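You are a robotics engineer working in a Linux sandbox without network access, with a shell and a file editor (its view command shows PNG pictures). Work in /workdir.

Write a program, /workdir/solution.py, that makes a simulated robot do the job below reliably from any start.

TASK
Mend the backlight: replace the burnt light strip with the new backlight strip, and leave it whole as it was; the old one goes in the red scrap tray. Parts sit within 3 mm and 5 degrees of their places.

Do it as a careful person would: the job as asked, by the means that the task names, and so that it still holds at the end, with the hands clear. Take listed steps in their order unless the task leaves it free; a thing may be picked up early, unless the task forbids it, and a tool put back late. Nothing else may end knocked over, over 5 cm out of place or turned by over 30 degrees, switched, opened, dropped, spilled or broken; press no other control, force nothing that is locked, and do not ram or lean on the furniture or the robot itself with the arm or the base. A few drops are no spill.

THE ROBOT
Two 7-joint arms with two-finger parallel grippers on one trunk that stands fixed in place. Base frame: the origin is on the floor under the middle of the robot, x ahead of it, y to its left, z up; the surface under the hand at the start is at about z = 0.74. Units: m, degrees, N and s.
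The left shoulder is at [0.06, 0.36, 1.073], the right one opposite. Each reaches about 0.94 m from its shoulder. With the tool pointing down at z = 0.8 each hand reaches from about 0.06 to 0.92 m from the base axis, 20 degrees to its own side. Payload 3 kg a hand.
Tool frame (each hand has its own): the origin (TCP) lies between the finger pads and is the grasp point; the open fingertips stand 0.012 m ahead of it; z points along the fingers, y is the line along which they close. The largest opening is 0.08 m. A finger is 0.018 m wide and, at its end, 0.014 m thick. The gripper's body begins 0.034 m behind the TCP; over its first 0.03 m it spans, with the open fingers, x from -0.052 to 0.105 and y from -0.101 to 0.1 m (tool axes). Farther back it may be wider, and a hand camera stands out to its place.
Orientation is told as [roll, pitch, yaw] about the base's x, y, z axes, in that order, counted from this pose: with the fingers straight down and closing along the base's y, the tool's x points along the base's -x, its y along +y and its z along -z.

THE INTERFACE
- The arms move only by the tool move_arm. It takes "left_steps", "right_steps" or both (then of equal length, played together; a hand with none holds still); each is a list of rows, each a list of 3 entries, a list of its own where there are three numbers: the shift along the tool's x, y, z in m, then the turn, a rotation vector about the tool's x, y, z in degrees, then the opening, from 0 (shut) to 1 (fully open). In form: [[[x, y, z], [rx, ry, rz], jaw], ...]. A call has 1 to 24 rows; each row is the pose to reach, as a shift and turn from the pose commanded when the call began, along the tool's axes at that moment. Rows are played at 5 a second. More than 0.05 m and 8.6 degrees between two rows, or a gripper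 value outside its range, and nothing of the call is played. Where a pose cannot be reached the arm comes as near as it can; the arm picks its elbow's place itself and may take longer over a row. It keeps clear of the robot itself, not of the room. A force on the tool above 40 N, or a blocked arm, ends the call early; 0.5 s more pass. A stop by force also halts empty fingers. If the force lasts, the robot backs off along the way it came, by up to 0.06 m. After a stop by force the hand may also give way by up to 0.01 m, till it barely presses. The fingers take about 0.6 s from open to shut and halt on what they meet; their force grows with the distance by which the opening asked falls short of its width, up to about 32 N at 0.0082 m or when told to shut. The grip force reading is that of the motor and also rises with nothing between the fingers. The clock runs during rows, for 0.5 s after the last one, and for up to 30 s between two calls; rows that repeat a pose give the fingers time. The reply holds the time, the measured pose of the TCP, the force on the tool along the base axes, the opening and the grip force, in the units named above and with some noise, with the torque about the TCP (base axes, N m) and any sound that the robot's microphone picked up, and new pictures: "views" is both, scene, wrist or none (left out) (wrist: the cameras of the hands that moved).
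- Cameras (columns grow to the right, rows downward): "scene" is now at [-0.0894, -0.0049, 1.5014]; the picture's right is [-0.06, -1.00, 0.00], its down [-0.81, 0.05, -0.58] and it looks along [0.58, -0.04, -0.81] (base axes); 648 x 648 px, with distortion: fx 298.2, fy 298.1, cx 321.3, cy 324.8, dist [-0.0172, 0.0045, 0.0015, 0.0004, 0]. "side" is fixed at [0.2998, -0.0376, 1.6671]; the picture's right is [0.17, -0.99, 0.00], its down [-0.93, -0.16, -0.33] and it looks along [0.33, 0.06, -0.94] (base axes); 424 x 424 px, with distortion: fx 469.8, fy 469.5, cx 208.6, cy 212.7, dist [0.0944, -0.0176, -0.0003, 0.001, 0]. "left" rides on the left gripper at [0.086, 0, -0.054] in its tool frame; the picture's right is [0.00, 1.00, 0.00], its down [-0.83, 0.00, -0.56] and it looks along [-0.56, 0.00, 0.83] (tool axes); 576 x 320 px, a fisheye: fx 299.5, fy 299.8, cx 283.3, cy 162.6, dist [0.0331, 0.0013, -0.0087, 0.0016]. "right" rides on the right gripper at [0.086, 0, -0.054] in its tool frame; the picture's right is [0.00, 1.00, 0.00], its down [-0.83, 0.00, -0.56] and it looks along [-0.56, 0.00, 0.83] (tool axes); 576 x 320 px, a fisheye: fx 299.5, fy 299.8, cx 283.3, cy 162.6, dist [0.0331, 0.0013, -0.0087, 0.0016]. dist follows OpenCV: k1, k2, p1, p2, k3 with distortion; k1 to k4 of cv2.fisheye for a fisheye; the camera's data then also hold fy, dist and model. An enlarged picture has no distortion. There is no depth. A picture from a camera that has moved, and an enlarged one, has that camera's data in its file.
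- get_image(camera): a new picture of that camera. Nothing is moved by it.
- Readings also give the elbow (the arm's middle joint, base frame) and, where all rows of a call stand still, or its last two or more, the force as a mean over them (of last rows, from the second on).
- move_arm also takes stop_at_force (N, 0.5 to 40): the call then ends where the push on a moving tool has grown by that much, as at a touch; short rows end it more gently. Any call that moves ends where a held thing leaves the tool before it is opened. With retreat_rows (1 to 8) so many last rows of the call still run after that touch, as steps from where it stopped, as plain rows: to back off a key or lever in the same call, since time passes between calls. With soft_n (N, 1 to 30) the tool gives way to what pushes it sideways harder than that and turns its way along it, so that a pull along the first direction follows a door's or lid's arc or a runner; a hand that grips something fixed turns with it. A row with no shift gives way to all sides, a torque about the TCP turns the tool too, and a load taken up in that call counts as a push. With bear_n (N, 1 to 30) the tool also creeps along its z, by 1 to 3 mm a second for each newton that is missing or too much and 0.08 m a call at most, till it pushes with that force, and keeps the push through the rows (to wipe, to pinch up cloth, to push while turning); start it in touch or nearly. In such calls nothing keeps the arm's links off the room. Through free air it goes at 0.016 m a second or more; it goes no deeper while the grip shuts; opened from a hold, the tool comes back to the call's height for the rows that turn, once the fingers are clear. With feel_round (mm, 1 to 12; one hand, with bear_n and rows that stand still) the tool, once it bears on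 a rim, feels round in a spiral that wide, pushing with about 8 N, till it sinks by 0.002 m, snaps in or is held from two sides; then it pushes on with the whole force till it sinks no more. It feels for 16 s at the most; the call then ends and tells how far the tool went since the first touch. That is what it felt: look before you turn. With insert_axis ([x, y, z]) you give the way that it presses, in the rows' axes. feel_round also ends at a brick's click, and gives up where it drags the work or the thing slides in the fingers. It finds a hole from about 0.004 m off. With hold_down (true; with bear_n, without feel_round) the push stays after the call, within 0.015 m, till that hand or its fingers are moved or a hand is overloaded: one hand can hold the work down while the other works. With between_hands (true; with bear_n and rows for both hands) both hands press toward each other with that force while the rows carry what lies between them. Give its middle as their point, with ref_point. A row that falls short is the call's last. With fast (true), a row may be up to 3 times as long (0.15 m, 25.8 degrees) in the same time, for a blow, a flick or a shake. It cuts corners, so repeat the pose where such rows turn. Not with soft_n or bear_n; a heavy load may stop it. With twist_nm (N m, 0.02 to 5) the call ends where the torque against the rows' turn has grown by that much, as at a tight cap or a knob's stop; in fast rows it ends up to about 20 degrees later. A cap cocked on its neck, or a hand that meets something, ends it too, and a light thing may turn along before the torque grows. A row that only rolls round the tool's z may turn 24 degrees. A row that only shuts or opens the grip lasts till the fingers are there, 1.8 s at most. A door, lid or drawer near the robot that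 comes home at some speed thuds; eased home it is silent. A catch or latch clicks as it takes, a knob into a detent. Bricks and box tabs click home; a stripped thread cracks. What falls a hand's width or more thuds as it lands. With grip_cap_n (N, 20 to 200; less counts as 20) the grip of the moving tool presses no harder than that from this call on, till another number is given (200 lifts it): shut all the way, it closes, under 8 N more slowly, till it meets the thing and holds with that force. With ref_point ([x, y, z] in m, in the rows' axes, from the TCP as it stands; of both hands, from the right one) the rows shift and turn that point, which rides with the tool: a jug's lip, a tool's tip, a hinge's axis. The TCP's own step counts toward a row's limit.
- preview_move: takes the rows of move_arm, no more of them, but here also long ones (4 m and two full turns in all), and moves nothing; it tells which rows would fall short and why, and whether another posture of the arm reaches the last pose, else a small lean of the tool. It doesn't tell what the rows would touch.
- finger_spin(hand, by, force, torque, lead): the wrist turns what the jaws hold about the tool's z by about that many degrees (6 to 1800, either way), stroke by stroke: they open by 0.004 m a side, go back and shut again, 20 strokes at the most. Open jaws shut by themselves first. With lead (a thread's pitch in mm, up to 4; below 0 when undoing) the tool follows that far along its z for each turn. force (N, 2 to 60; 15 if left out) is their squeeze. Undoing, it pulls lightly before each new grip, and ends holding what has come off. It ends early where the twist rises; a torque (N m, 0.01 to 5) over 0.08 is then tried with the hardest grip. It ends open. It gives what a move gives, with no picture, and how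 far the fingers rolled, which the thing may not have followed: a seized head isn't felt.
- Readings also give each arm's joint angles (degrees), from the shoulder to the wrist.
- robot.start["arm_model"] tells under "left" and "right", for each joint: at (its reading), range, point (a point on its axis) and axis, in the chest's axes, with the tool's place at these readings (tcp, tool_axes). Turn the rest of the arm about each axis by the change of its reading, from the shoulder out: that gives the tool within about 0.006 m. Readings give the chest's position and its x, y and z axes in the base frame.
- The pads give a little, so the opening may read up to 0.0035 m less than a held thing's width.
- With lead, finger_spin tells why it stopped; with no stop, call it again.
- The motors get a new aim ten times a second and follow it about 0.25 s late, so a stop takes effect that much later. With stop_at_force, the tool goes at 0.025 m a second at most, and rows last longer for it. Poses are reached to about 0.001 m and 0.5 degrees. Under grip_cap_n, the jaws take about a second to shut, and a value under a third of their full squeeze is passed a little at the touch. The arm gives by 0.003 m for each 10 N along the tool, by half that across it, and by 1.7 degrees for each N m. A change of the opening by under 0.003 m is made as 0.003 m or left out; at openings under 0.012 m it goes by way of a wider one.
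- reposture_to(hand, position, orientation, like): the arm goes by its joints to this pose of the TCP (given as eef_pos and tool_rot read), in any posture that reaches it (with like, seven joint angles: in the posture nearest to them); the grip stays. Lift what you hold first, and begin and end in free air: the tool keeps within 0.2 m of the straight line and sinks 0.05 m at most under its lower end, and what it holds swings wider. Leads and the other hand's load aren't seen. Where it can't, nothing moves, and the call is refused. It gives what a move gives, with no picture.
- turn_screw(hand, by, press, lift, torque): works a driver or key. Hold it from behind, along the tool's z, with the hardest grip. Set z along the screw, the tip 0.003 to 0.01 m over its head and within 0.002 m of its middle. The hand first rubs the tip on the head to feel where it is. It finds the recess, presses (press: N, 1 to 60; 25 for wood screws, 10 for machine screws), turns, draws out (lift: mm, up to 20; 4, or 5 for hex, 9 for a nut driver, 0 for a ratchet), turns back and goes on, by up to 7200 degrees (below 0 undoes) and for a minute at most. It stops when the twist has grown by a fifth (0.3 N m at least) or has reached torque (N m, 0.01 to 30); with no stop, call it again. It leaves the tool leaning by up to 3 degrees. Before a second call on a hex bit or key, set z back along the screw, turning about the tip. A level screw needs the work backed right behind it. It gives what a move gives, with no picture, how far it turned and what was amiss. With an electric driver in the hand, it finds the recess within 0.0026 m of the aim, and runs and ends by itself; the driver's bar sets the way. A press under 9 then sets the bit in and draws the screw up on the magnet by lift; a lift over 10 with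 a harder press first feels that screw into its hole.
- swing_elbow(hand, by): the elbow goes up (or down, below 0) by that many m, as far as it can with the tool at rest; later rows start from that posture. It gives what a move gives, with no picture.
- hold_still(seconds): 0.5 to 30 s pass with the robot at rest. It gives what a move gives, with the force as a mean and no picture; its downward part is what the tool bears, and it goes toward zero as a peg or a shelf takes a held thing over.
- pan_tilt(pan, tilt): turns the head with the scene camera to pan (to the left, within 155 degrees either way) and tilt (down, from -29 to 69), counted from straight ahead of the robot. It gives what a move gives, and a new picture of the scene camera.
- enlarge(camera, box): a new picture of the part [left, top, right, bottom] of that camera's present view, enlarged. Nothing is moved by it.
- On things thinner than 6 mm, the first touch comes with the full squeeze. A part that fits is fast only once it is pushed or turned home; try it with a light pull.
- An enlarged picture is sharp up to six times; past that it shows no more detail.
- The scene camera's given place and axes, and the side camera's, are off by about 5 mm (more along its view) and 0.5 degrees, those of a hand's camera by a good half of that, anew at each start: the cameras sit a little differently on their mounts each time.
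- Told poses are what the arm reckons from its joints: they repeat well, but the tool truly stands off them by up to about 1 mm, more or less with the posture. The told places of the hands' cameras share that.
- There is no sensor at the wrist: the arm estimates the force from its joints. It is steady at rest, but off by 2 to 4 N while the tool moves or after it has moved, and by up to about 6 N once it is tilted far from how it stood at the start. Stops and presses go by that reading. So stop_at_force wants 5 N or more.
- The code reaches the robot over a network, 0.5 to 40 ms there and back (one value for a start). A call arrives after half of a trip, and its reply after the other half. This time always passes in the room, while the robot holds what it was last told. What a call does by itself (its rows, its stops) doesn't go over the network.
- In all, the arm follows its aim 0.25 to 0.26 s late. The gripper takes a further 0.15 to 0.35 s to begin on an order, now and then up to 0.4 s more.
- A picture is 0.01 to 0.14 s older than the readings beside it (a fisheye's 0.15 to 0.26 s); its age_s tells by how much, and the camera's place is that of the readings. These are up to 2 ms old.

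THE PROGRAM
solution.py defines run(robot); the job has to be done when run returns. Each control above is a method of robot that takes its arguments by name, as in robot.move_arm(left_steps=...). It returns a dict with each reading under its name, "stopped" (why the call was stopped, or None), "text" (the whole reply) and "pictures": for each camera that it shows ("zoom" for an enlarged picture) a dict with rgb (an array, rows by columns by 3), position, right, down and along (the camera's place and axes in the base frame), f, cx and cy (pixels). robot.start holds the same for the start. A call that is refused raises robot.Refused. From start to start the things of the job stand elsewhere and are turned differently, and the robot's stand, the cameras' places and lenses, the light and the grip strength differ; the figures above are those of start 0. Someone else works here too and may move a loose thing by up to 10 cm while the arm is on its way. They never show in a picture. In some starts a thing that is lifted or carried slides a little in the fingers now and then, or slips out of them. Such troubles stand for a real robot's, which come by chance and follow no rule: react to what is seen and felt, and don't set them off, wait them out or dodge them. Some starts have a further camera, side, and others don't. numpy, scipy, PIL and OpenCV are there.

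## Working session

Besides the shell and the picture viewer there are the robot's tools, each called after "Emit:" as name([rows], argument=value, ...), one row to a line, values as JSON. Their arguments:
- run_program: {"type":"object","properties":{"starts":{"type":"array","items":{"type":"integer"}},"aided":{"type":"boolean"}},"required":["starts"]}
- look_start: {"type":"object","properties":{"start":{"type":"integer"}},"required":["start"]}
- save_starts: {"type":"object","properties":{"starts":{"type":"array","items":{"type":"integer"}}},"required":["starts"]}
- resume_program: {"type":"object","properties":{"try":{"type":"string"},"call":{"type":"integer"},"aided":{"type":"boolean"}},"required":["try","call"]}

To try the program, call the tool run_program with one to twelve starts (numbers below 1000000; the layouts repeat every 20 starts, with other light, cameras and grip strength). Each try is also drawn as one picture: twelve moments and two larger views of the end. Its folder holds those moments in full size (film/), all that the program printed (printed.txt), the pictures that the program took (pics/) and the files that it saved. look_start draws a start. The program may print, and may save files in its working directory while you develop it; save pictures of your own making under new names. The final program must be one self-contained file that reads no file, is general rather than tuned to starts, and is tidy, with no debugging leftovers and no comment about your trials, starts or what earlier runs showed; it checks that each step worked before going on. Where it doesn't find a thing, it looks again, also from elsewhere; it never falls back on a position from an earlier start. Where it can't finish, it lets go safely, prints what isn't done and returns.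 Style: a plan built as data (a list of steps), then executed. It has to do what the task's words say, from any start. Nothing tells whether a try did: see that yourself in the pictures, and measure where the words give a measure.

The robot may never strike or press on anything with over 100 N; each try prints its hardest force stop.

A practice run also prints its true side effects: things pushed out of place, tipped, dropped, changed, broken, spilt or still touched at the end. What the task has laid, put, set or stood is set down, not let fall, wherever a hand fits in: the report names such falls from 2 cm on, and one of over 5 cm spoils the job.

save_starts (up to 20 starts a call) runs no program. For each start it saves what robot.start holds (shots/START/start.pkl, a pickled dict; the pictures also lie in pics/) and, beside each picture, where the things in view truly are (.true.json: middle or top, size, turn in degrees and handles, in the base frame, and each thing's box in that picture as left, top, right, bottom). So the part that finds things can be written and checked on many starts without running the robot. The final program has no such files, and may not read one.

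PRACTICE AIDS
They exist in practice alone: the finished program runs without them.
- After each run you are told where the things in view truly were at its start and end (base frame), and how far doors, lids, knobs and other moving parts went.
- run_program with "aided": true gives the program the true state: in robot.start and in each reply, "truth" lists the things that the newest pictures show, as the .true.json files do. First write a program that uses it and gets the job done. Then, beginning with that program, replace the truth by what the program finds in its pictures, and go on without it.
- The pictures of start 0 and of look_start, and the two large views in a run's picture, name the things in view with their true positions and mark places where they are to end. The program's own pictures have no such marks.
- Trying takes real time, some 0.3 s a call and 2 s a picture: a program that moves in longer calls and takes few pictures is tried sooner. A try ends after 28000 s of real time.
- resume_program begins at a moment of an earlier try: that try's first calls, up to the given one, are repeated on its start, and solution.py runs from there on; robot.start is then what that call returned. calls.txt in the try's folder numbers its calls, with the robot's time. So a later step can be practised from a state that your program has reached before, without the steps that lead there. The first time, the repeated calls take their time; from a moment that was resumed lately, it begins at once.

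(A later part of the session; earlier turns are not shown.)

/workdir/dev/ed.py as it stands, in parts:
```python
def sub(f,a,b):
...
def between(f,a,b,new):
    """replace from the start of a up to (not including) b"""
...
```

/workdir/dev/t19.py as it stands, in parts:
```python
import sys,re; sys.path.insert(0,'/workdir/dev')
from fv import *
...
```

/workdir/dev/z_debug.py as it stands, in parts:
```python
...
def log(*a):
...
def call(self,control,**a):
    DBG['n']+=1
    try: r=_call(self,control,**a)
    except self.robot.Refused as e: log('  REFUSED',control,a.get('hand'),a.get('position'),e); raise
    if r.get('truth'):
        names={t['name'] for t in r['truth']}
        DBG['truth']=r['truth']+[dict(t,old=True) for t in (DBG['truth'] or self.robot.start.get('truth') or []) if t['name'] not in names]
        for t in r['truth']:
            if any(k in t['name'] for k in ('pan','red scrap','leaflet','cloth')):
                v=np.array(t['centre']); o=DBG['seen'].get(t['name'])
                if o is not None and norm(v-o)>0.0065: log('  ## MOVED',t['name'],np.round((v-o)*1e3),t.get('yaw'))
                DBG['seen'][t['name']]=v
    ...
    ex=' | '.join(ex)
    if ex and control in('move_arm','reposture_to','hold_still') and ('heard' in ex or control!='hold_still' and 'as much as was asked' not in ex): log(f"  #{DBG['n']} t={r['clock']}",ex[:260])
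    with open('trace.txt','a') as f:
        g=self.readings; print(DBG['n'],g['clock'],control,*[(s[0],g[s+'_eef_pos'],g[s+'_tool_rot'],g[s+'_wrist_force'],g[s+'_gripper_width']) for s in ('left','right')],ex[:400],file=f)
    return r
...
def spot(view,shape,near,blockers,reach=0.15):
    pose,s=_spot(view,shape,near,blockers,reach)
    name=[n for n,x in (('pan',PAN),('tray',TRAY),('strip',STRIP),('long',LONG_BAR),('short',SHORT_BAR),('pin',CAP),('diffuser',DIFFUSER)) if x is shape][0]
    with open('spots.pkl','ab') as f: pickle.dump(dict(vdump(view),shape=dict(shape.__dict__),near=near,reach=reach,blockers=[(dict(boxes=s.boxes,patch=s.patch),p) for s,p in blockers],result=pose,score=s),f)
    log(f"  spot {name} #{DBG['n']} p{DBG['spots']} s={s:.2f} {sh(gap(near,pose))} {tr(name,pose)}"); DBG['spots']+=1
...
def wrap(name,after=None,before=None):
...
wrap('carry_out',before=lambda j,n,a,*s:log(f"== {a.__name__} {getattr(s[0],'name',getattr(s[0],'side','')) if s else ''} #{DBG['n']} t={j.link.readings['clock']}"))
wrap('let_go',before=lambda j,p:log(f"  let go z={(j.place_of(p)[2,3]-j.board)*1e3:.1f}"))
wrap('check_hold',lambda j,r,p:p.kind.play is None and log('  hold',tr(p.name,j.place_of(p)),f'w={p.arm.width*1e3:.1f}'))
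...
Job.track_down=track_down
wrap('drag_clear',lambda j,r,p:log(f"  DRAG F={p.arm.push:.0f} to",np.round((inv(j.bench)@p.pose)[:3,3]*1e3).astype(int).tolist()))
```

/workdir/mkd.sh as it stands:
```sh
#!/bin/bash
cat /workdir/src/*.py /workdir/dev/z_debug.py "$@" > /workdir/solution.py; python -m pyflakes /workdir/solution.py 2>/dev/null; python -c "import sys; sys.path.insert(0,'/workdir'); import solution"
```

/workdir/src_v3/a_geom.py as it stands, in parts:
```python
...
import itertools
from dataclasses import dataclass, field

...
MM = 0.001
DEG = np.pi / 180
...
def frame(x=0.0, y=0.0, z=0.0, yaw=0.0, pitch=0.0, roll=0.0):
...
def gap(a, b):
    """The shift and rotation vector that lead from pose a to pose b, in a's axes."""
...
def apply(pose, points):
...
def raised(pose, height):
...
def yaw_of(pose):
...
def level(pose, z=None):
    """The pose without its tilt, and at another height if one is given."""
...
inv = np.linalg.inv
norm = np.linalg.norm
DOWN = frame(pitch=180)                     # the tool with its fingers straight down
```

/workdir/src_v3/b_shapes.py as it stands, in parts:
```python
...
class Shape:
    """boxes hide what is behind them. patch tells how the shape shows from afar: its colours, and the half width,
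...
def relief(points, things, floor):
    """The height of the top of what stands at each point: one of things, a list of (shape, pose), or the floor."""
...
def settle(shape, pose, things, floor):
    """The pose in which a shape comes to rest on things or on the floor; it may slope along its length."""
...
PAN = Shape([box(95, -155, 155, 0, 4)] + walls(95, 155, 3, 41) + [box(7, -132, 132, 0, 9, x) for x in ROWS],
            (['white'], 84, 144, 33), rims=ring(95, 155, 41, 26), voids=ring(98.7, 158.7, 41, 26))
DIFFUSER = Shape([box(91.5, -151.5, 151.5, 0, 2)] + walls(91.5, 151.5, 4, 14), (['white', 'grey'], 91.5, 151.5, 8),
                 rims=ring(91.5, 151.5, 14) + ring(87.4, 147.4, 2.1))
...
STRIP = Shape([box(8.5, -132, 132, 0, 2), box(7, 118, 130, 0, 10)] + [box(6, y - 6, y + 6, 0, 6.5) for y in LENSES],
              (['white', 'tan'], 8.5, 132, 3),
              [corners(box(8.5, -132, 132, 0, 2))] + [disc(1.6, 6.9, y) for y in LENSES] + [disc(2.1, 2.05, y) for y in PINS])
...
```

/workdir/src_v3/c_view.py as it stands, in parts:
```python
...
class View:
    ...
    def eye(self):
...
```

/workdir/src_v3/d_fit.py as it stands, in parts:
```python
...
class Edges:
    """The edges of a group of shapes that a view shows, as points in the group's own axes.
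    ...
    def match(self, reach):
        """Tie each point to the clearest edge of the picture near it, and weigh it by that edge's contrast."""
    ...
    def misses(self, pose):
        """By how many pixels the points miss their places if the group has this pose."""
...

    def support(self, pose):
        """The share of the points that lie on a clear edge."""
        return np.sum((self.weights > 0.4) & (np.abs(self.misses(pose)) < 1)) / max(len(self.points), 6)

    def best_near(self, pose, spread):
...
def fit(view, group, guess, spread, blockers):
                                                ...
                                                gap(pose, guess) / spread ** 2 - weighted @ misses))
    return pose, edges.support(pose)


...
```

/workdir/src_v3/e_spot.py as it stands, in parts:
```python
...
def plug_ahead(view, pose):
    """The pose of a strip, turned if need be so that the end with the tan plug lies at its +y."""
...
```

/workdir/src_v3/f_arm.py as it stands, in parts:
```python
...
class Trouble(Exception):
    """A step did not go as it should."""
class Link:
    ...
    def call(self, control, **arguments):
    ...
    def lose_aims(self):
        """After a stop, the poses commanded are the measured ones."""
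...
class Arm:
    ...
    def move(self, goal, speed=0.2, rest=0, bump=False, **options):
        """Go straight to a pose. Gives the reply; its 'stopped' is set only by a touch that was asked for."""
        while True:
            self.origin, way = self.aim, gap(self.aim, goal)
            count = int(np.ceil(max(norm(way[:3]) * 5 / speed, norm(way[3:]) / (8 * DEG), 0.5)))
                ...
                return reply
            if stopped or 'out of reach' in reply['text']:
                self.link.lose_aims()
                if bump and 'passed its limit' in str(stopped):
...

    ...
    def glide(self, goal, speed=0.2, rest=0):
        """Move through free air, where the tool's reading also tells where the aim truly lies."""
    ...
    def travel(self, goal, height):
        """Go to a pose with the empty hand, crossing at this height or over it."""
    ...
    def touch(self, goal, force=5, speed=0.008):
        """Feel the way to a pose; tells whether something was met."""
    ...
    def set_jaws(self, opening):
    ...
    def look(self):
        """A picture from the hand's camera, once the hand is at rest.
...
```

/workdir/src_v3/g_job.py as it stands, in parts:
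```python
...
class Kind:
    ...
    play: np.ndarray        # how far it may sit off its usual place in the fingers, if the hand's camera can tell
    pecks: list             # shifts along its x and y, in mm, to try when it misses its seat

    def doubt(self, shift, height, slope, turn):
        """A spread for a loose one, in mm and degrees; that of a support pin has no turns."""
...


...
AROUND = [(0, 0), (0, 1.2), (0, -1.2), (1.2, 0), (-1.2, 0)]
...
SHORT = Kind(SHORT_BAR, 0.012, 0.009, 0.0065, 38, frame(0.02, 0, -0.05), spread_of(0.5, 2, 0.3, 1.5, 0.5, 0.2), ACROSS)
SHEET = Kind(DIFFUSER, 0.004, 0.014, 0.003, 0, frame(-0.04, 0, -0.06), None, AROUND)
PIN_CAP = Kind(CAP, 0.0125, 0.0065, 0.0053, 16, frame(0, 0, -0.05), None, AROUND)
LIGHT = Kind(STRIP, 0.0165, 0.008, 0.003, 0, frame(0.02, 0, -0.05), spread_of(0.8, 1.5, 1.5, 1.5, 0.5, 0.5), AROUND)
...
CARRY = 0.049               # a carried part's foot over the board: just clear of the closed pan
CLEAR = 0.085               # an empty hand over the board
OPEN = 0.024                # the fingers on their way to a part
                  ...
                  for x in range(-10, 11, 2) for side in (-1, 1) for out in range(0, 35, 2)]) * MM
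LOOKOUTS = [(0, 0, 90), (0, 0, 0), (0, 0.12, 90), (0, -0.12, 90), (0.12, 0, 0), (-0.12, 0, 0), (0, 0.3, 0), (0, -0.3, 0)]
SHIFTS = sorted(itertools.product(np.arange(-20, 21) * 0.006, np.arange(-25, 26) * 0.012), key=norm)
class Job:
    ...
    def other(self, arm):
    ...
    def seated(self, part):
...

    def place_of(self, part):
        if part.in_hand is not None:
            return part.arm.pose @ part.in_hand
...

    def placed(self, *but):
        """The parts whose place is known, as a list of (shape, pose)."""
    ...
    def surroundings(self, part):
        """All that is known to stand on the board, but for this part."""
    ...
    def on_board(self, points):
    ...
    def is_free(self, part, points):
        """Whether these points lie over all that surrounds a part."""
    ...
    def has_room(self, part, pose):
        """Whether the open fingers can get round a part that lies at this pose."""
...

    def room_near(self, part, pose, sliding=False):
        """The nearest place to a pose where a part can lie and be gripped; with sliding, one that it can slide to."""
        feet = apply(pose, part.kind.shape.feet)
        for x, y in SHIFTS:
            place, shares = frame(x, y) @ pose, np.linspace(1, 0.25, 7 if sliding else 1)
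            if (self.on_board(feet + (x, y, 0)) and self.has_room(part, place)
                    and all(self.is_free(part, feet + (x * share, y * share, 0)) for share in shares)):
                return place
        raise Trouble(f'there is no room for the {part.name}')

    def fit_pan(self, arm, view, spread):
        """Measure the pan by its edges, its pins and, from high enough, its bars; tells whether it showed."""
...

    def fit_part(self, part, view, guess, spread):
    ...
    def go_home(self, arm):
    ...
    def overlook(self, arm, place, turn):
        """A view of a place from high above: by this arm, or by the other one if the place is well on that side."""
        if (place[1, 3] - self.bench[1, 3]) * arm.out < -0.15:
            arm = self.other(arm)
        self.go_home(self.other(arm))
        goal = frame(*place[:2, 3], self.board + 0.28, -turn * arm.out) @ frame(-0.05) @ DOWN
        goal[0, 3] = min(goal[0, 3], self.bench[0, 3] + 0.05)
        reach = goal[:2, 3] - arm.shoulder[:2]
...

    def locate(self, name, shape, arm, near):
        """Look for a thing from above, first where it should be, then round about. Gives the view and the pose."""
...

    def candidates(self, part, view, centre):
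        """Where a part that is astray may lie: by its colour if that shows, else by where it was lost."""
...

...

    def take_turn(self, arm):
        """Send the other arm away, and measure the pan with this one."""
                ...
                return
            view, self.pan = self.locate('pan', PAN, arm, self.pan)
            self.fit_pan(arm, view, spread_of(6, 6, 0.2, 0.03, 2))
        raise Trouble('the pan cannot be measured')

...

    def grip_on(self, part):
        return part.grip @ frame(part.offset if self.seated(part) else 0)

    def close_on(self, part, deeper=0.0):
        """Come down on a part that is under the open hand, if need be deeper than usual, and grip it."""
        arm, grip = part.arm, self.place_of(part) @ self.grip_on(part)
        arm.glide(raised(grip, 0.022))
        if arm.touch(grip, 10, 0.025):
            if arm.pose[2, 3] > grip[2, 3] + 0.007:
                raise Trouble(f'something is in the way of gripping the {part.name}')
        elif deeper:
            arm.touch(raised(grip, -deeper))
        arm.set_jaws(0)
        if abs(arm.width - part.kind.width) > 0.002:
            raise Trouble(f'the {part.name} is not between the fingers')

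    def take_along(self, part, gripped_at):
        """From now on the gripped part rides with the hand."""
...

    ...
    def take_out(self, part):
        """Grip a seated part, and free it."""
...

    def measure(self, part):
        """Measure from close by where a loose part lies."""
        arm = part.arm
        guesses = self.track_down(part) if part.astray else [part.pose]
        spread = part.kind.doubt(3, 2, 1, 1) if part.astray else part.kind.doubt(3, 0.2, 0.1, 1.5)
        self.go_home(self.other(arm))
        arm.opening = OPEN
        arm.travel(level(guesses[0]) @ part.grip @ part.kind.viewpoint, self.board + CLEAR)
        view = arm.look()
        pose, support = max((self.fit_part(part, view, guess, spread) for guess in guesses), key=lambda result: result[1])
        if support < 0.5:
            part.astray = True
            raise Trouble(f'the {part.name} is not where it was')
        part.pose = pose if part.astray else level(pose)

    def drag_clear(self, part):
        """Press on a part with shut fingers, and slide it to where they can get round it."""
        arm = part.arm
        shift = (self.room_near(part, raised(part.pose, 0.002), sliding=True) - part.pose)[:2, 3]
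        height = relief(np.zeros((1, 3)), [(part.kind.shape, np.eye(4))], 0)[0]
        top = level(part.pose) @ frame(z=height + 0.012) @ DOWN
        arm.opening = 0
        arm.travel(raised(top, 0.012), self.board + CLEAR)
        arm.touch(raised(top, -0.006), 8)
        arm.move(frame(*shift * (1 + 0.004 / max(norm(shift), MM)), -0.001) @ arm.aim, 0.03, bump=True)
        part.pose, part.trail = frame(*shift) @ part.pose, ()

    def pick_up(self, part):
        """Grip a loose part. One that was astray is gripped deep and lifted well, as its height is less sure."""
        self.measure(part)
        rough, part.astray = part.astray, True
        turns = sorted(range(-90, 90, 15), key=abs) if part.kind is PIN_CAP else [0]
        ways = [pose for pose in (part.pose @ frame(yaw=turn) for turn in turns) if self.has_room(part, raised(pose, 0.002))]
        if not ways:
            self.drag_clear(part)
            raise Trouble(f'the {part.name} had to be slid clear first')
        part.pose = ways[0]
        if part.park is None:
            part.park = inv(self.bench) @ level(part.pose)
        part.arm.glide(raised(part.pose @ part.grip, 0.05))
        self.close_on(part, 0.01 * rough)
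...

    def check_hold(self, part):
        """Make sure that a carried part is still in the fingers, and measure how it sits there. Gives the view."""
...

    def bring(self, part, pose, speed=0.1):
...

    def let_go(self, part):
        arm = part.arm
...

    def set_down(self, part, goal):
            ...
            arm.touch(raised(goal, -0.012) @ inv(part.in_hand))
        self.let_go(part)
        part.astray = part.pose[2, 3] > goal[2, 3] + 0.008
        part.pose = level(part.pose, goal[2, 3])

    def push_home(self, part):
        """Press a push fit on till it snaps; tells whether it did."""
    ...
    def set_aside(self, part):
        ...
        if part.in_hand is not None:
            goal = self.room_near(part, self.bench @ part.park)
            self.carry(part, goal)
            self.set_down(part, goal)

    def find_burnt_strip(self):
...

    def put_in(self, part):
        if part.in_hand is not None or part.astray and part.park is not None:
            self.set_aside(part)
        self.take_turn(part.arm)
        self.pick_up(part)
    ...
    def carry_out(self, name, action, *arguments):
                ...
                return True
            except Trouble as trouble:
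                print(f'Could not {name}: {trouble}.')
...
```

```bash
cd /workdir; python dev/t19.py | cut -c1-1200
cat > /tmp/e1.py <<'E'
import sys; sys.path.insert(0,'/workdir/dev')
from ed import *
# open pan
sub('a_geom.py','from dataclasses import dataclass, field','from dataclasses import dataclass, field, replace')
sub('b_shapes.py',"DIFFUSER = Shape(","OPEN_PAN = replace(PAN, patch=(['white', 'grey'], 96, 156, 38))\nDIFFUSER = Shape(")
# ends
sub('d_fit.py','''    def support(self, pose):
        """The share of the points that lie on a clear edge."""
        return np.sum((self.weights > 0.4) & (np.abs(self.misses(pose)) < 1)) / max(len(self.points), 6)
''','''    def hits(self, pose):
        """Which of the points lie on a clear edge."""
        return (self.weights > 0.4) & (np.abs(self.misses(pose)) < 1)
''')
sub('d_fit.py','''    return pose, edges.support(pose)
''','''    return pose, edges.hits(pose).sum() / max(len(edges.points), 6)


def ends_show(view, shape, pose, blockers):
    """Whether a fitted shape ends where it should: its sides fit just as well when it has slid along them."""
    edges = Edges(view, [(shape, np.eye(4))], pose, blockers).match(1.5)
    return 2 * edges.hits(pose)[edges.crosswise].sum() >= edges.crosswise.sum()
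''')
# elbow
sub('f_arm.py','''        """Go straight to a pose. Gives the reply; its 'stopped' is set only by a touch that was asked for."""
        while True:''','''        """Go straight to a pose. Gives the reply; its 'stopped' is set only by a touch that was asked for."""
        elbow_lifts = [0.1, 0.1]
        while True:''')
sub('f_arm.py','''            if stopped or 'out of reach' in reply['text']:
''','''            if not stopped and 'out of reach' in reply['text'] and elbow_lifts:
                self.link.call('swing_elbow', hand=self.side, by=elbow_lifts.pop())
                self.link.lose_aims()
                continue
            if stopped or 'out of reach' in reply['text']:
''')
g='g_job.py'
sub(g,'''    pecks: list             # shifts along its x and y, in mm, to try when it misses its seat
''','''    pecks: list             # shifts along its x and y, in mm, to try when it misses its seat
    dig: float = 0.0        # how much deeper than usual the fingers feel for one whose height is unsure
''')
sub(g,"frame(-0.04, 0, -0.06), None, AROUND)","frame(-0.04, 0, -0.06), None, AROUND, 0.016)")
sub(g,"frame(0, 0, -0.05), None, AROUND)","frame(0, 0, -0.05), None, AROUND, -0.002)")
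sub(g,"LOOKOUTS = [(0, 0, 90), (0, 0, 0), (0, 0.12, 90), (0, -0.12, 90),","LOOKOUTS = [(0, 0, 0), (0, 0, 90), (0, 0.12, 0), (0, -0.12, 0),")
sub(g,'''    def place_of(self, part):
''','''    def at_seat(self, part):
        """Whether a part is in its seat or right over it."""
        if part.seat is None:
            return False
        way = gap(self.pan @ part.seat, self.place_of(part))
        return norm(way[:2]) < 0.007 and (part.kind is PIN_CAP or abs(way[5]) < 2 * DEG)

    def place_of(self, part):
''')
between(g,'    def room_near(','    def fit_pan(','''    def room_near(self, part, pose, sliding=False):
        """The nearest place to a pose, if any, where a part can lie and be gripped; with sliding, one that it can slide to."""
        feet = apply(pose, part.kind.shape.feet)
        for x, y in SHIFTS:
            place, shares = frame(x, y) @ pose, np.linspace(1, 0.25, 7 if sliding else 1)
            if (self.on_board(feet + (x, y, 0)) and self.has_room(part, place)
                    and all(self.is_free(part, feet + (x * share, y * share, 0)) for share in shares)):
                return place
        return None

''')
sub(g,'''        """A view of a place from high above: by this arm, or by the other one if the place is well on that side."""
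''','''        """A view of a place from high above: by this arm, or by the other one if the place is well on that side.

        With no turn, the picture's width lies along the length of what has that place."""
''')
sub(g,'''        goal = frame(*place[:2, 3], self.board + 0.28, -turn * arm.out) @ frame(-0.05) @ DOWN
''','''        turn = (turn - arm.out * yaw_of(place) + 45) % 180 - 45
        goal = frame(*place[:2, 3], self.board + 0.28, -turn * arm.out) @ frame(-0.05) @ DOWN
''')
between(g,'    def candidates(','    def take_turn(','''    def resting(self, part, pose):
        """The poses in which a part may have come to rest at a place: on top of what is there, or in its seat."""
        poses = [settle(part.kind.shape, pose, self.surroundings(part), self.board)]
        if part.seat is not None and norm(gap(self.pan @ part.seat, pose)[:2]) < 0.015:
            poses.append(self.pan @ part.seat)
        return poses

    def candidates(self, part, view, centre):
        """Where a part that is astray may lie: by its colour if that shows, else by where it was lost."""
        shape, things = part.kind.shape, self.surroundings(part)
        spots = [spot(view, shape, level(centre, self.board + height), things) for height in (0, 0.015, 0.03, 0.045)]
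        spots = [plug_ahead(view, pose) if shape is STRIP else pose for pose, score in spots if score > 0.45]
        rests = [rest for pose in spots if self.on_board(pose[:3, 3])
                 for rest in self.resting(part, pose) if abs(rest[2, 3] - pose[2, 3]) < 0.012]
        return rests or [rest for pose in [part.pose, *part.trail] for rest in self.resting(part, pose)]

    def track_down(self, part):
        """Look for a part that is astray, first where it was lost, then round about. Gives the likely poses."""
        shape, spread = part.kind.shape, part.kind.doubt(4, 0.5, 1, 2)
        twins = [(other, pose) for other, pose in self.surroundings(part) if other.patch[0] == shape.patch[0]]
        for x, y, turn in LOOKOUTS:
            centre = frame(x, y) @ part.pose
            view = self.overlook(part.arm, centre, turn)
            fits = [self.fit_part(part, view, guess, spread) for guess in self.candidates(part, view, centre)]
            poses = [pose for pose, support in sorted(fits, key=lambda result: -result[1])
                     if support > 0.6 and np.mean(relief(apply(pose, shape.feet), twins, 0) > 0) < 0.4]
            if poses:
                return poses + self.resting(part, poses[0])
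        raise Trouble(f'the {part.name} is not to be seen')

''')
sub(g,"self.locate('pan', PAN, arm, self.pan)\n            self.fit_pan","self.locate('pan', PAN if self.seated(self.diffuser) else OPEN_PAN, arm, self.pan)\n            self.fit_pan")
between(g,'    def grip_on(','    def take_along(','''    def grip_on(self, part):
        return part.grip @ frame(part.offset if self.at_seat(part) else 0)

    def close_on(self, part, dig=0.0):
        """Come down on a part that is under the open hand, and grip it."""
        arm, grip = part.arm, self.place_of(part) @ self.grip_on(part)
        arm.glide(raised(grip, 0.022))
        if arm.touch(raised(grip, max(-dig, 0)), 10, 0.025):
            if arm.pose[2, 3] > grip[2, 3] + max(dig, 0.007):
                raise Trouble(f'something is in the way of gripping the {part.name}')
        elif dig > 0 and not arm.touch(raised(grip, -dig)):
            raise Trouble(f'the {part.name} is not to be felt')
        arm.set_jaws(0)
        if abs(arm.width - part.kind.width) > 0.002:
            raise Trouble(f'the {part.name} is not between the fingers')

''')
between(g,'    def measure(','    def check_hold(','''    def measure(self, part):
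        """Measure from close by where a loose part lies."""
        arm = part.arm
        guesses = self.track_down(part) if part.astray else [part.pose]
        spread = part.kind.doubt(3, 0.5, 0.5, 1) if part.astray else part.kind.doubt(3, 0.2, 0.1, 1.5)
        self.go_home(self.other(arm))
        arm.opening = OPEN
        arm.travel(level(guesses[0]) @ part.grip @ part.kind.viewpoint, self.board + CLEAR)
        view = arm.look()
        pose, support = max((self.fit_part(part, view, guess, spread) for guess in guesses), key=lambda result: result[1])
        if support < 0.5 or not (part.astray or ends_show(view, part.kind.shape, pose, self.placed(part) + [(PAN, self.pan)])):
            part.astray = True
            raise Trouble(f'the {part.name} is not where it was')
        part.pose = pose if part.astray else level(pose)

    def drag(self, part, place):
        """Press on a part with shut fingers, and slide it to a place."""
        arm, shift = part.arm, (place - part.pose)[:2, 3]
        height = relief(np.zeros((1, 3)), [(part.kind.shape, np.eye(4))], 0)[0]
        top = level(part.pose) @ frame(z=height + 0.012) @ DOWN
        arm.opening = 0
        arm.travel(raised(top, 0.012), self.board + CLEAR)
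        arm.touch(raised(top, -0.006), 6)
        arm.move(frame(*shift * (1 + 0.004 / max(norm(shift), MM))) @ arm.aim, 0.03, bump=True, bear_n=8)
        self.link.lose_aims()
        part.pose, part.trail = frame(*shift) @ part.pose, ()

    def make_room(self, part):
        """See that the fingers can get round a loose part: by another way of gripping it, or by sliding it clear."""
        for turn in sorted(range(-90, 90, 15), key=abs) if part.kind is PIN_CAP else [0]:
            if self.has_room(part, raised(part.pose @ frame(yaw=turn), 0.002)):
                part.pose = part.pose @ frame(yaw=turn)
                return
        place = self.room_near(part, raised(part.pose, 0.002), sliding=True)
        if place is not None:
            self.drag(part, place)
            raise Trouble(f'the {part.name} had to be slid clear first')

    def pick_up(self, part):
        """Grip a loose part. One that was astray is lifted well, as its height is less sure."""
        self.measure(part)
        arm, rough, part.astray = part.arm, part.astray, True
        if part.kind.snap and self.at_seat(part):
            part.pose = self.pan @ part.seat
            self.take_out(part)
        else:
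            self.make_room(part)
            if part.park is None:
                part.park = inv(self.bench) @ level(part.pose)
            arm.glide(raised(part.pose @ part.grip, 0.05))
            self.close_on(part, part.kind.dig * rough)
            self.take_along(part, arm.pose)
        if rough:
            arm.glide(raised(arm.aim, 0.02), 0.04)
            self.bring(part, level(self.place_of(part), self.board + CARRY + 0.025), 0.05)

''')
between(g,'    def let_go(','    def push_home(','''    def let_go(self, part, pose):
        """Open the fingers from a part, which then lies at this pose or, with none, is seated."""
        part.pose, part.in_hand = pose, None
        part.arm.set_jaws(OPEN)
        part.arm.glide(raised(part.arm.aim, 0.03), 0.08)

    def set_down(self, part, goal):
        """Lower a carried part to a pose under it till it touches, and let it go."""
        arm = part.arm
        self.bring(part, level(goal, self.board + CARRY - 0.005), 0.05)
        if not arm.touch(raised(goal, 0.008) @ inv(part.in_hand), 10, 0.025):
            arm.touch(raised(goal, -0.012) @ inv(part.in_hand))
        part.astray = self.place_of(part)[2, 3] > goal[2, 3] + 0.008
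        self.let_go(part, level(self.place_of(part), goal[2, 3]))

''')
sub(g,'''                self.let_go(part)
                part.pose = None
                return
''','''                return self.let_go(part, None)
''')
sub(g,'''            goal = self.room_near(part, self.bench @ part.park)
''','''            goal = self.room_near(part, self.bench @ part.park)
            if goal is None:
                raise Trouble(f'there is no room for the {part.name}')
''')
sub(g,'''    def put_in(self, part):
''','''    def put_in(self, part):
        if self.seated(part):
            return
''')
sub(g,"            except Trouble as trouble:","            except (Trouble, self.link.robot.Refused) as trouble:")
E
python /tmp/e1.py
python - <<'E'
s=open('/workdir/dev/z_debug.py').read()
s=s.replace("(('pan',PAN),","(('pan',PAN),('pan',OPEN_PAN),").replace("wrap('let_go',before=lambda j,p:","wrap('let_go',before=lambda j,p,q:").replace("wrap('drag_clear',lambda j,r,p:","wrap('drag',lambda j,r,p,q:")
s=s.replace("control in('move_arm','reposture_to','hold_still')","control in('move_arm','reposture_to','hold_still','swing_elbow')")
s=s.replace("ex[:400],file=f)","ex[:400],g['left_elbow'],g['right_elbow'],file=f)")
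s+='''
_ends=ends_show
def ends_show(*a):
    r=_ends(*a)
    if not r: log('  TROUBLE ends do not show')
    return r
'''
open('/workdir/dev/z_debug.py','w').write(s)
E
grep -n "support(" dev/*.py | head; ./mkd.sh dev/x_drop.py
```

```text
132 24/24 23/24 24/24 23/24 24/24 23/24 22/24 23/24 22/24 21/24 19/24 19/24 19/24 19/24 22/24
4 10/12 12/12 8/12 10/12 9/12 11/12 8/12 11/12 11/12 11/12 11/12 11/12 8/12 9/12 11/12 12/12 12/12 12/12 9/12 9/12 11/12 11/12 9/12 8/12 7/12 11/12 12/12 11/12 11/12 9/12 9/12 10/12 9/12 9/12 11/12 12/12 10/10 8/8 7/8 8/9 7/8 6/10 8/10 10/12
152 10/10 9/9 9/9 10/10 9/9 9/9 8/8 9/9 30/30 30/30
140 2/2 2/2 2/2 2/2 2/2 2/2 2/2 2/2 2/2 2/2 2/2 2/2 2/2 2/2 2/2 2/2 2/2 2/2 2/2 0/2(26:8 f27 1,-29,-5) 0/2(26:8 f28 1,-29,-6) 2/2 2/2 0/2(26:8 f76 1,-28,-0) 0/2(26:8 f92 0,-30,-0) 0/2(26:8 f96 0,-30,-15) 0/2(26:8 f99 1,-32,-8) 2/2 2/2 0/2(26:16 f84 0,-25,-6) 0/2(26:16 f85 0,-25,-6) 0/2(26:16 f87 0,-28,-6) 0/2(26:16 f90 0,-29,-5) 0/2(26:16 f91 0,-49,-7) 2/2
80 2/4 4/4 4/4 4/4 4/4 4/4 3/4 4/4 4/4 4/4 4/4 4/4 4/4 4/4 2/4 4/4 4/4 4/4 4/4 4/4 4/4 4/4 2/4 4/4 4/4 4/4 4/4 3/4 4/4 4/4
```

Emit:
run_program(starts=[8,11,16,17,18,19,20,1], aided=true)

```text
start 8: the program ran to its end; ended at 431 s after 313 calls; force stops 0; side effects: none; picture: runs/027_start8/film.png
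truly, at the start (base frame, m): new backlight strip middle [0.517, 0.085, 0.763], turned 0.0 degrees; framed diffuser middle [0.547, -0.14, 0.782], turned -90.0 degrees; long rim bar middle [0.456, -0.14, 0.786], turned -90.0 degrees; long rim bar middle [0.638, -0.14, 0.786], turned -90.0 degrees; short rim bar middle [0.547, 0.011, 0.786], turned -90.0 degrees; short rim bar middle [0.547, -0.291, 0.786], turned -90.0 degrees; backlight scrap top [0.517, 0.195, 0.752], turned -90.0 degrees; repair board middle [0.517, -0.17, 0.749], turned -90.0 degrees; backlight pan middle [0.547, -0.14, 0.768], turned -90.0 degrees; red scrap tray middle [0.517, 0.195, 0.759], turned -90.0 degrees; leaflet middle [0.835, -0.169, 0.873], turned -99.0 degrees; yellow cloth middle [0.72, 0.434, 0.76], its own corners [[0.627, 0.504, 0.741], [0.662, 0.402, 0.741], [0.782, 0.339, 0.741], [0.713, 0.52, 0.758]], 22% lying open
truly, at the end (base frame, m): new backlight strip middle [0.517, 0.085, 0.763], turned 0.0 degrees; framed diffuser middle [0.547, -0.14, 0.782], turned -90.0 degrees; long rim bar middle [0.403, -0.28, 0.754], turned -90.0 degrees; long rim bar middle [0.371, -0.17, 0.754], turned -90.0 degrees; short rim bar middle [0.402, -0.05, 0.754], turned -180.0 degrees; short rim bar middle [0.422, -0.53, 0.754], turned 0.0 degrees; backlight scrap top [0.517, 0.195, 0.752], turned -90.0 degrees; red scrap tray middle [0.517, 0.195, 0.759], turned -90.0 degrees; repair board middle [0.517, -0.17, 0.749], turned -90.0 degrees; backlight pan middle [0.547, -0.14, 0.768], turned -90.0 degrees; yellow cloth middle [0.72, 0.434, 0.76], its own corners [[0.627, 0.504, 0.741], [0.662, 0.402, 0.741], [0.782, 0.339, 0.741], [0.713, 0.52, 0.758]], 22% lying open

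start 11: the program ran to its end; ended at 603 s after 418 calls; force stops 2, the hardest at 40 N; side effects: none; picture: runs/027_start11/film.png
truly, at the start (base frame, m): new backlight strip middle [0.617, 0.135, 0.763], turned 0.0 degrees; framed diffuser middle [0.647, -0.09, 0.782], turned -90.0 degrees; long rim bar middle [0.556, -0.09, 0.786], turned -90.0 degrees; long rim bar middle [0.738, -0.09, 0.786], turned -90.0 degrees; short rim bar middle [0.647, 0.061, 0.786], turned -90.0 degrees; short rim bar middle [0.647, -0.241, 0.786], turned -90.0 degrees; backlight scrap top [0.617, 0.245, 0.752], turned -90.0 degrees; repair board middle [0.617, -0.12, 0.749], turned -90.0 degrees; red scrap tray middle [0.617, 0.245, 0.759], turned -90.0 degrees; backlight pan middle [0.647, -0.09, 0.768], turned -90.0 degrees
truly, at the end (base frame, m): backlight strip middle [0.594, -0.092, 0.762], turned -90.0 degrees; backlight strip middle [0.704, -0.092, 0.762], turned -90.0 degrees; new backlight strip middle [0.617, 0.135, 0.763], turned 0.0 degrees; framed diffuser middle [0.686, -0.402, 0.755], turned -90.0 degrees; blue support pin middle [0.594, -0.014, 0.767], turned -90.0 degrees; blue support pin middle [0.475, 0.062, 0.754], turned -89.0 degrees; blue support pin middle [0.648, -0.118, 0.767], turned -90.0 degrees; blue support pin middle [0.704, -0.014, 0.767], turned -90.0 degrees; blue support pin middle [0.703, -0.118, 0.767], turned -90.0 degrees; long rim bar middle [0.503, -0.23, 0.754], turned -90.0 degrees; long rim bar middle [0.465, -0.12, 0.754], turned -90.0 degrees; short rim bar middle [0.503, 0.0, 0.754], turned 180.0 degrees; short rim bar middle [0.522, -0.48, 0.754], turned 0.0 degrees; burnt light strip middle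 [0.649, -0.092, 0.762], turned -90.0 degrees; backlight scrap top [0.617, 0.245, 0.752], turned -90.0 degrees; backlight pan middle [0.649, -0.092, 0.768], turned -90.0 degrees

start 16: the program ran to its end; ended at 1007 s after 757 calls; force stops 1, the hardest at 40 N; side effects: none; picture: runs/027_start16/film.png
truly, at the start (base frame, m): new backlight strip middle [0.567, 0.085, 0.763], turned 0.0 degrees; framed diffuser middle [0.597, -0.14, 0.782], turned -90.0 degrees; long rim bar middle [0.506, -0.14, 0.786], turned -90.0 degrees; long rim bar middle [0.688, -0.14, 0.786], turned -90.0 degrees; short rim bar middle [0.597, 0.011, 0.786], turned -90.0 degrees; short rim bar middle [0.597, -0.291, 0.786], turned -90.0 degrees; backlight scrap top [0.567, 0.195, 0.752], turned -90.0 degrees; repair board middle [0.567, -0.17, 0.749], turned -90.0 degrees; red scrap tray middle [0.567, 0.195, 0.759], turned -90.0 degrees; backlight pan middle [0.597, -0.14, 0.768], turned -90.0 degrees; leaflet middle [0.859, -0.193, 0.873], turned -94.0 degrees; yellow cloth middle [0.77, 0.434, 0.76], its own corners [[0.677, 0.503, 0.741], [0.712, 0.402, 0.741], [0.833, 0.339, 0.741], [0.763, 0.52, 0.758]], 22% lying open
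truly, at the end (base frame, m): new backlight strip middle [0.611, -0.15, 0.762], turned -88.0 degrees; framed diffuser middle [0.612, -0.15, 0.782], turned -88.0 degrees; long rim bar middle [0.521, -0.153, 0.786], turned -88.0 degrees; long rim bar middle [0.703, -0.146, 0.786], turned -88.0 degrees; short rim bar middle [0.606, 0.001, 0.786], turned -88.0 degrees; short rim bar middle [0.618, -0.301, 0.786], turned -88.0 degrees; burnt light strip middle [0.566, 0.193, 0.757], turned 0.0 degrees; backlight scrap top [0.567, 0.195, 0.752], turned -90.0 degrees; red scrap tray middle [0.567, 0.195, 0.759], turned -90.0 degrees; white lead plug middle [0.696, -0.693, 0.752], turned 0.0 degrees; repair board middle [0.567, -0.17, 0.749], turned -90.0 degrees; grey lead plug middle [0.683, -0.753, 0.752], turned -2.0 degrees; backlight pan middle [0.612, -0.15, 0.768], turned -88.0 degrees; yellow cloth middle [0.77, 0.434, 0.76], its own corners [[0.677, 0.503, 0.741], [0.712, 0.402, 0.741], [0.833, 0.339, 0.741], [0.763, 0.52, 0.758]], 22% lying open; blue lead plug middle [0.653, -0.808, 0.752], turned -4.0 degrees; leaflet middle [0.859, -0.193, 0.873], turned -94.0 degrees

start 17: the program ran to its end; ended at 182 s after 124 calls; force stops 0; side effects: none; picture: runs/027_start17/film.png
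truly, at the start (base frame, m): new backlight strip middle [0.467, 0.185, 0.763], turned 0.0 degrees; framed diffuser middle [0.497, -0.04, 0.782], turned -90.0 degrees; long rim bar middle [0.406, -0.04, 0.786], turned -90.0 degrees; long rim bar middle [0.588, -0.04, 0.786], turned -90.0 degrees; short rim bar middle [0.497, 0.111, 0.786], turned -90.0 degrees; short rim bar middle [0.497, -0.191, 0.786], turned -90.0 degrees; backlight scrap top [0.467, 0.295, 0.752], turned -90.0 degrees; red scrap tray middle [0.467, 0.295, 0.759], turned -90.0 degrees; leaflet middle [0.773, -0.146, 0.873], turned -83.0 degrees; backlight pan middle [0.497, -0.04, 0.768], turned -90.0 degrees; repair board middle [0.467, -0.07, 0.749], turned -90.0 degrees; yellow cloth middle [0.67, 0.534, 0.76], its own corners [[0.577, 0.604, 0.741], [0.612, 0.502, 0.741], [0.732, 0.439, 0.741], [0.663, 0.62, 0.758]], 22% lying open
truly, at the end (base frame, m): new backlight strip middle [0.467, 0.185, 0.763], turned 0.0 degrees; framed diffuser middle [0.497, -0.04, 0.782], turned -90.0 degrees; long rim bar middle [0.406, -0.04, 0.786], turned -90.0 degrees; long rim bar middle [0.588, -0.04, 0.786], turned -90.0 degrees; short rim bar middle [0.497, 0.111, 0.786], turned -90.0 degrees; short rim bar middle [0.383, -0.403, 0.754], turned -11.0 degrees; backlight scrap top [0.467, 0.295, 0.752], turned -90.0 degrees; red scrap tray middle [0.467, 0.295, 0.759], turned -90.0 degrees; yellow cloth middle [0.67, 0.534, 0.76], its own corners [[0.577, 0.604, 0.741], [0.612, 0.502, 0.741], [0.732, 0.439, 0.741], [0.663, 0.62, 0.758]], 22% lying open; backlight pan middle [0.497, -0.04, 0.768], turned -90.0 degrees; white lead middle [0.69, -0.593, 0.751]; repair board middle [0.467, -0.07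, 0.749], turned -90.0 degrees; lead board middle [0.69, -0.648, 0.744], turned -90.0 degrees; grey lead middle [0.69, -0.653, 0.751]; white lead plug middle [0.784, -0.593, 0.752], turned 179.0 degrees

start 18: the program ran to its end; ended at 624 s after 428 calls; force stops 2, the hardest at 40 N; side effects: none; picture: runs/027_start18/film.png
truly, at the start (base frame, m): new backlight strip middle [0.517, 0.085, 0.763], turned 0.0 degrees; framed diffuser middle [0.547, -0.14, 0.782], turned -90.0 degrees; long rim bar middle [0.456, -0.14, 0.786], turned -90.0 degrees; long rim bar middle [0.638, -0.14, 0.786], turned -90.0 degrees; short rim bar middle [0.547, 0.011, 0.786], turned -90.0 degrees; short rim bar middle [0.547, -0.291, 0.786], turned -90.0 degrees; backlight scrap top [0.517, 0.195, 0.752], turned -90.0 degrees; red scrap tray middle [0.517, 0.195, 0.759], turned -90.0 degrees; repair board middle [0.517, -0.17, 0.749], turned -90.0 degrees; leaflet middle [0.833, -0.107, 0.873], turned -80.0 degrees; backlight pan middle [0.547, -0.14, 0.768], turned -90.0 degrees; white lead plug middle [0.646, -0.693, 0.752], turned 0.0 degrees; yellow cloth middle [0.72, 0.434, 0.76], its own corners [[0.627, 0.504, 0.741], [0.662, 0.402, 0.741], [0.782, 0.339, 0.741], [0.713, 0.52, 0.758]], 22% lying open
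truly, at the end (base frame, m): backlight strip middle [0.492, -0.14, 0.762], turned -90.0 degrees; backlight strip middle [0.602, -0.14, 0.762], turned -90.0 degrees; new backlight strip middle [0.517, 0.085, 0.763], turned 0.0 degrees; framed diffuser middle [0.587, -0.456, 0.755], turned -90.0 degrees; blue support pin middle [0.492, -0.062, 0.767], turned -90.0 degrees; blue support pin middle [0.493, -0.166, 0.767], turned -90.0 degrees; blue support pin middle [0.366, 0.02, 0.756], turned -163.0 degrees; blue support pin middle [0.571, -0.176, 0.758], turned -179.0 degrees; blue support pin middle [0.602, -0.062, 0.767], turned -90.0 degrees; blue support pin middle [0.603, -0.166, 0.767], turned -90.0 degrees; long rim bar middle [0.403, -0.279, 0.754], turned -90.0 degrees; long rim bar middle [0.365, -0.17, 0.754], turned -90.0 degrees; short rim bar middle [0.396, -0.067, 0.754], turned -4.0 degrees; short rim bar middle [0.421, -0.53, 0.754], turned 0.0 degrees; burnt light strip middle [0.547, -0.14, 0.762], turned -90.0 degrees; backlight scrap top [0.517, 0.195, 0.752], turned -90.0 degrees

start 19: the program ran to its end; ended at 629 s after 455 calls; force stops 3, the hardest at 40 N; side effects: none; picture: runs/027_start19/film.png
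truly, at the start (base frame, m): new backlight strip middle [0.517, 0.085, 0.763], turned 0.0 degrees; framed diffuser middle [0.547, -0.14, 0.782], turned -90.0 degrees; long rim bar middle [0.456, -0.14, 0.786], turned -90.0 degrees; long rim bar middle [0.638, -0.14, 0.786], turned -90.0 degrees; short rim bar middle [0.547, 0.011, 0.786], turned -90.0 degrees; short rim bar middle [0.547, -0.291, 0.786], turned -90.0 degrees; backlight scrap top [0.517, 0.195, 0.752], turned -90.0 degrees; red scrap tray middle [0.517, 0.195, 0.759], turned -90.0 degrees; backlight pan middle [0.547, -0.14, 0.768], turned -90.0 degrees; repair board middle [0.517, -0.17, 0.749], turned -90.0 degrees; leaflet middle [0.844, -0.1, 0.873], turned -80.0 degrees; yellow cloth middle [0.72, 0.434, 0.76], its own corners [[0.627, 0.504, 0.741], [0.662, 0.402, 0.741], [0.782, 0.339, 0.741], [0.713, 0.52, 0.758]], 22% lying open
truly, at the end (base frame, m): backlight strip middle [0.493, -0.14, 0.762], turned -91.0 degrees; backlight strip middle [0.602, -0.141, 0.762], turned -90.0 degrees; new backlight strip middle [0.517, 0.085, 0.763], turned 0.0 degrees; framed diffuser middle [0.587, -0.456, 0.755], turned -90.0 degrees; blue support pin middle [0.493, -0.062, 0.767], turned -90.0 degrees; blue support pin middle [0.492, -0.166, 0.767], turned -90.0 degrees; blue support pin middle [0.363, 0.021, 0.756], turned -92.0 degrees; blue support pin middle [0.549, -0.154, 0.765], turned 115.0 degrees; blue support pin middle [0.603, -0.063, 0.767], turned -90.0 degrees; blue support pin middle [0.602, -0.167, 0.767], turned -90.0 degrees; long rim bar middle [0.403, -0.281, 0.754], turned -90.0 degrees; long rim bar middle [0.365, -0.17, 0.754], turned -90.0 degrees; short rim bar middle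 [0.403, -0.05, 0.754], turned 180.0 degrees; short rim bar middle [0.421, -0.529, 0.754], turned 0.0 degrees; burnt light strip middle [0.547, -0.141, 0.762], turned -90.0 degrees; backlight scrap top [0.517, 0.195, 0.752], turned -90.0 degrees

start 20: the program ran to its end; ended at 472 s after 324 calls; force stops 0; side effects: none; picture: runs/027_start20/film.png
truly, at the start (base frame, m): new backlight strip middle [0.617, 0.085, 0.763], turned 0.0 degrees; framed diffuser middle [0.647, -0.14, 0.782], turned -90.0 degrees; long rim bar middle [0.556, -0.14, 0.786], turned -90.0 degrees; long rim bar middle [0.738, -0.14, 0.786], turned -90.0 degrees; short rim bar middle [0.647, 0.012, 0.786], turned -90.0 degrees; short rim bar middle [0.647, -0.291, 0.786], turned -90.0 degrees; backlight scrap top [0.617, 0.195, 0.752], turned -90.0 degrees; red scrap tray middle [0.617, 0.195, 0.759], turned -90.0 degrees; repair board middle [0.617, -0.17, 0.749], turned -90.0 degrees; backlight pan middle [0.647, -0.14, 0.768], turned -90.0 degrees; yellow cloth middle [0.82, 0.434, 0.76], its own corners [[0.727, 0.504, 0.741], [0.762, 0.402, 0.741], [0.882, 0.339, 0.741], [0.813, 0.52, 0.758]], 22% lying open
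truly, at the end (base frame, m): new backlight strip middle [0.617, 0.085, 0.763], turned 0.0 degrees; framed diffuser middle [0.647, -0.142, 0.782], turned -90.0 degrees; long rim bar middle [0.505, -0.28, 0.754], turned -90.0 degrees; long rim bar middle [0.738, -0.143, 0.787], turned -90.0 degrees; short rim bar middle [0.503, -0.057, 0.754], turned 180.0 degrees; short rim bar middle [0.525, -0.529, 0.754], turned 0.0 degrees; backlight scrap top [0.617, 0.195, 0.752], turned -90.0 degrees; red scrap tray middle [0.617, 0.195, 0.759], turned -90.0 degrees; backlight pan middle [0.647, -0.142, 0.768], turned -90.0 degrees; repair board middle [0.617, -0.17, 0.749], turned -90.0 degrees; yellow cloth middle [0.82, 0.434, 0.76], its own corners [[0.727, 0.504, 0.741], [0.762, 0.402, 0.741], [0.882, 0.339, 0.741], [0.813, 0.52, 0.758]], 22% lying open; leaflet middle [0.908, -0.096, 0.873], turned -92.0 degrees

start 1: the program ran to its end; ended at 1176 s after 810 calls; force stops 1, the hardest at 40 N; side effects: backlight pan was pushed out of place; picture: runs/027_start1/film.png
truly, at the start (base frame, m): new backlight strip middle [0.567, 0.135, 0.763], turned 0.0 degrees; framed diffuser middle [0.597, -0.09, 0.782], turned -90.0 degrees; long rim bar middle [0.506, -0.09, 0.786], turned -90.0 degrees; long rim bar middle [0.688, -0.09, 0.786], turned -90.0 degrees; short rim bar middle [0.597, 0.061, 0.786], turned -90.0 degrees; short rim bar middle [0.597, -0.241, 0.786], turned -90.0 degrees; backlight scrap top [0.602, 0.211, 0.752], turned 88.0 degrees; red scrap tray middle [0.602, 0.211, 0.759], turned 88.0 degrees; repair board middle [0.567, -0.12, 0.749], turned -90.0 degrees; backlight pan middle [0.597, -0.09, 0.768], turned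 -90.0 degrees; yellow cloth middle [0.77, 0.484, 0.76], its own corners [[0.677, 0.553, 0.741], [0.712, 0.452, 0.741], [0.833, 0.389, 0.741], [0.763, 0.57, 0.758]], 22% lying open; leaflet middle [0.893, -0.078, 0.873], turned -95.0 degrees
truly, at the end (base frame, m): backlight strip middle [0.584, -0.403, 0.762], turned -90.0 degrees; backlight strip middle [0.694, -0.402, 0.762], turned -90.0 degrees; new backlight strip middle [0.639, -0.403, 0.762], turned -89.0 degrees; framed diffuser middle [0.558, -0.514, 0.796], turned 170.0 degrees; blue support pin middle [0.583, -0.325, 0.767], turned -89.0 degrees; blue support pin middle [0.584, -0.429, 0.767], turned -89.0 degrees; blue support pin middle [0.638, -0.325, 0.767], turned -46.0 degrees; blue support pin middle [0.639, -0.429, 0.766], turned -90.0 degrees; blue support pin middle [0.693, -0.324, 0.767], turned -89.0 degrees; blue support pin middle [0.694, -0.428, 0.767], turned -89.0 degrees; long rim bar middle [0.454, -0.23, 0.754], turned -90.0 degrees; long rim bar middle [0.415, -0.122, 0.754], turned -90.0 degrees; short rim bar middle [0.452, -0.001, 0.754], turned -180.0 degrees; short rim bar middle [0.473, -0.48, 0.754], turned 0.0 degrees; burnt light strip middle [0.602, 0.209, 0.757], turned -1.0 degrees; backlight scrap top [0.602, 0.21, 0.752], turned 88.0 degrees
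```

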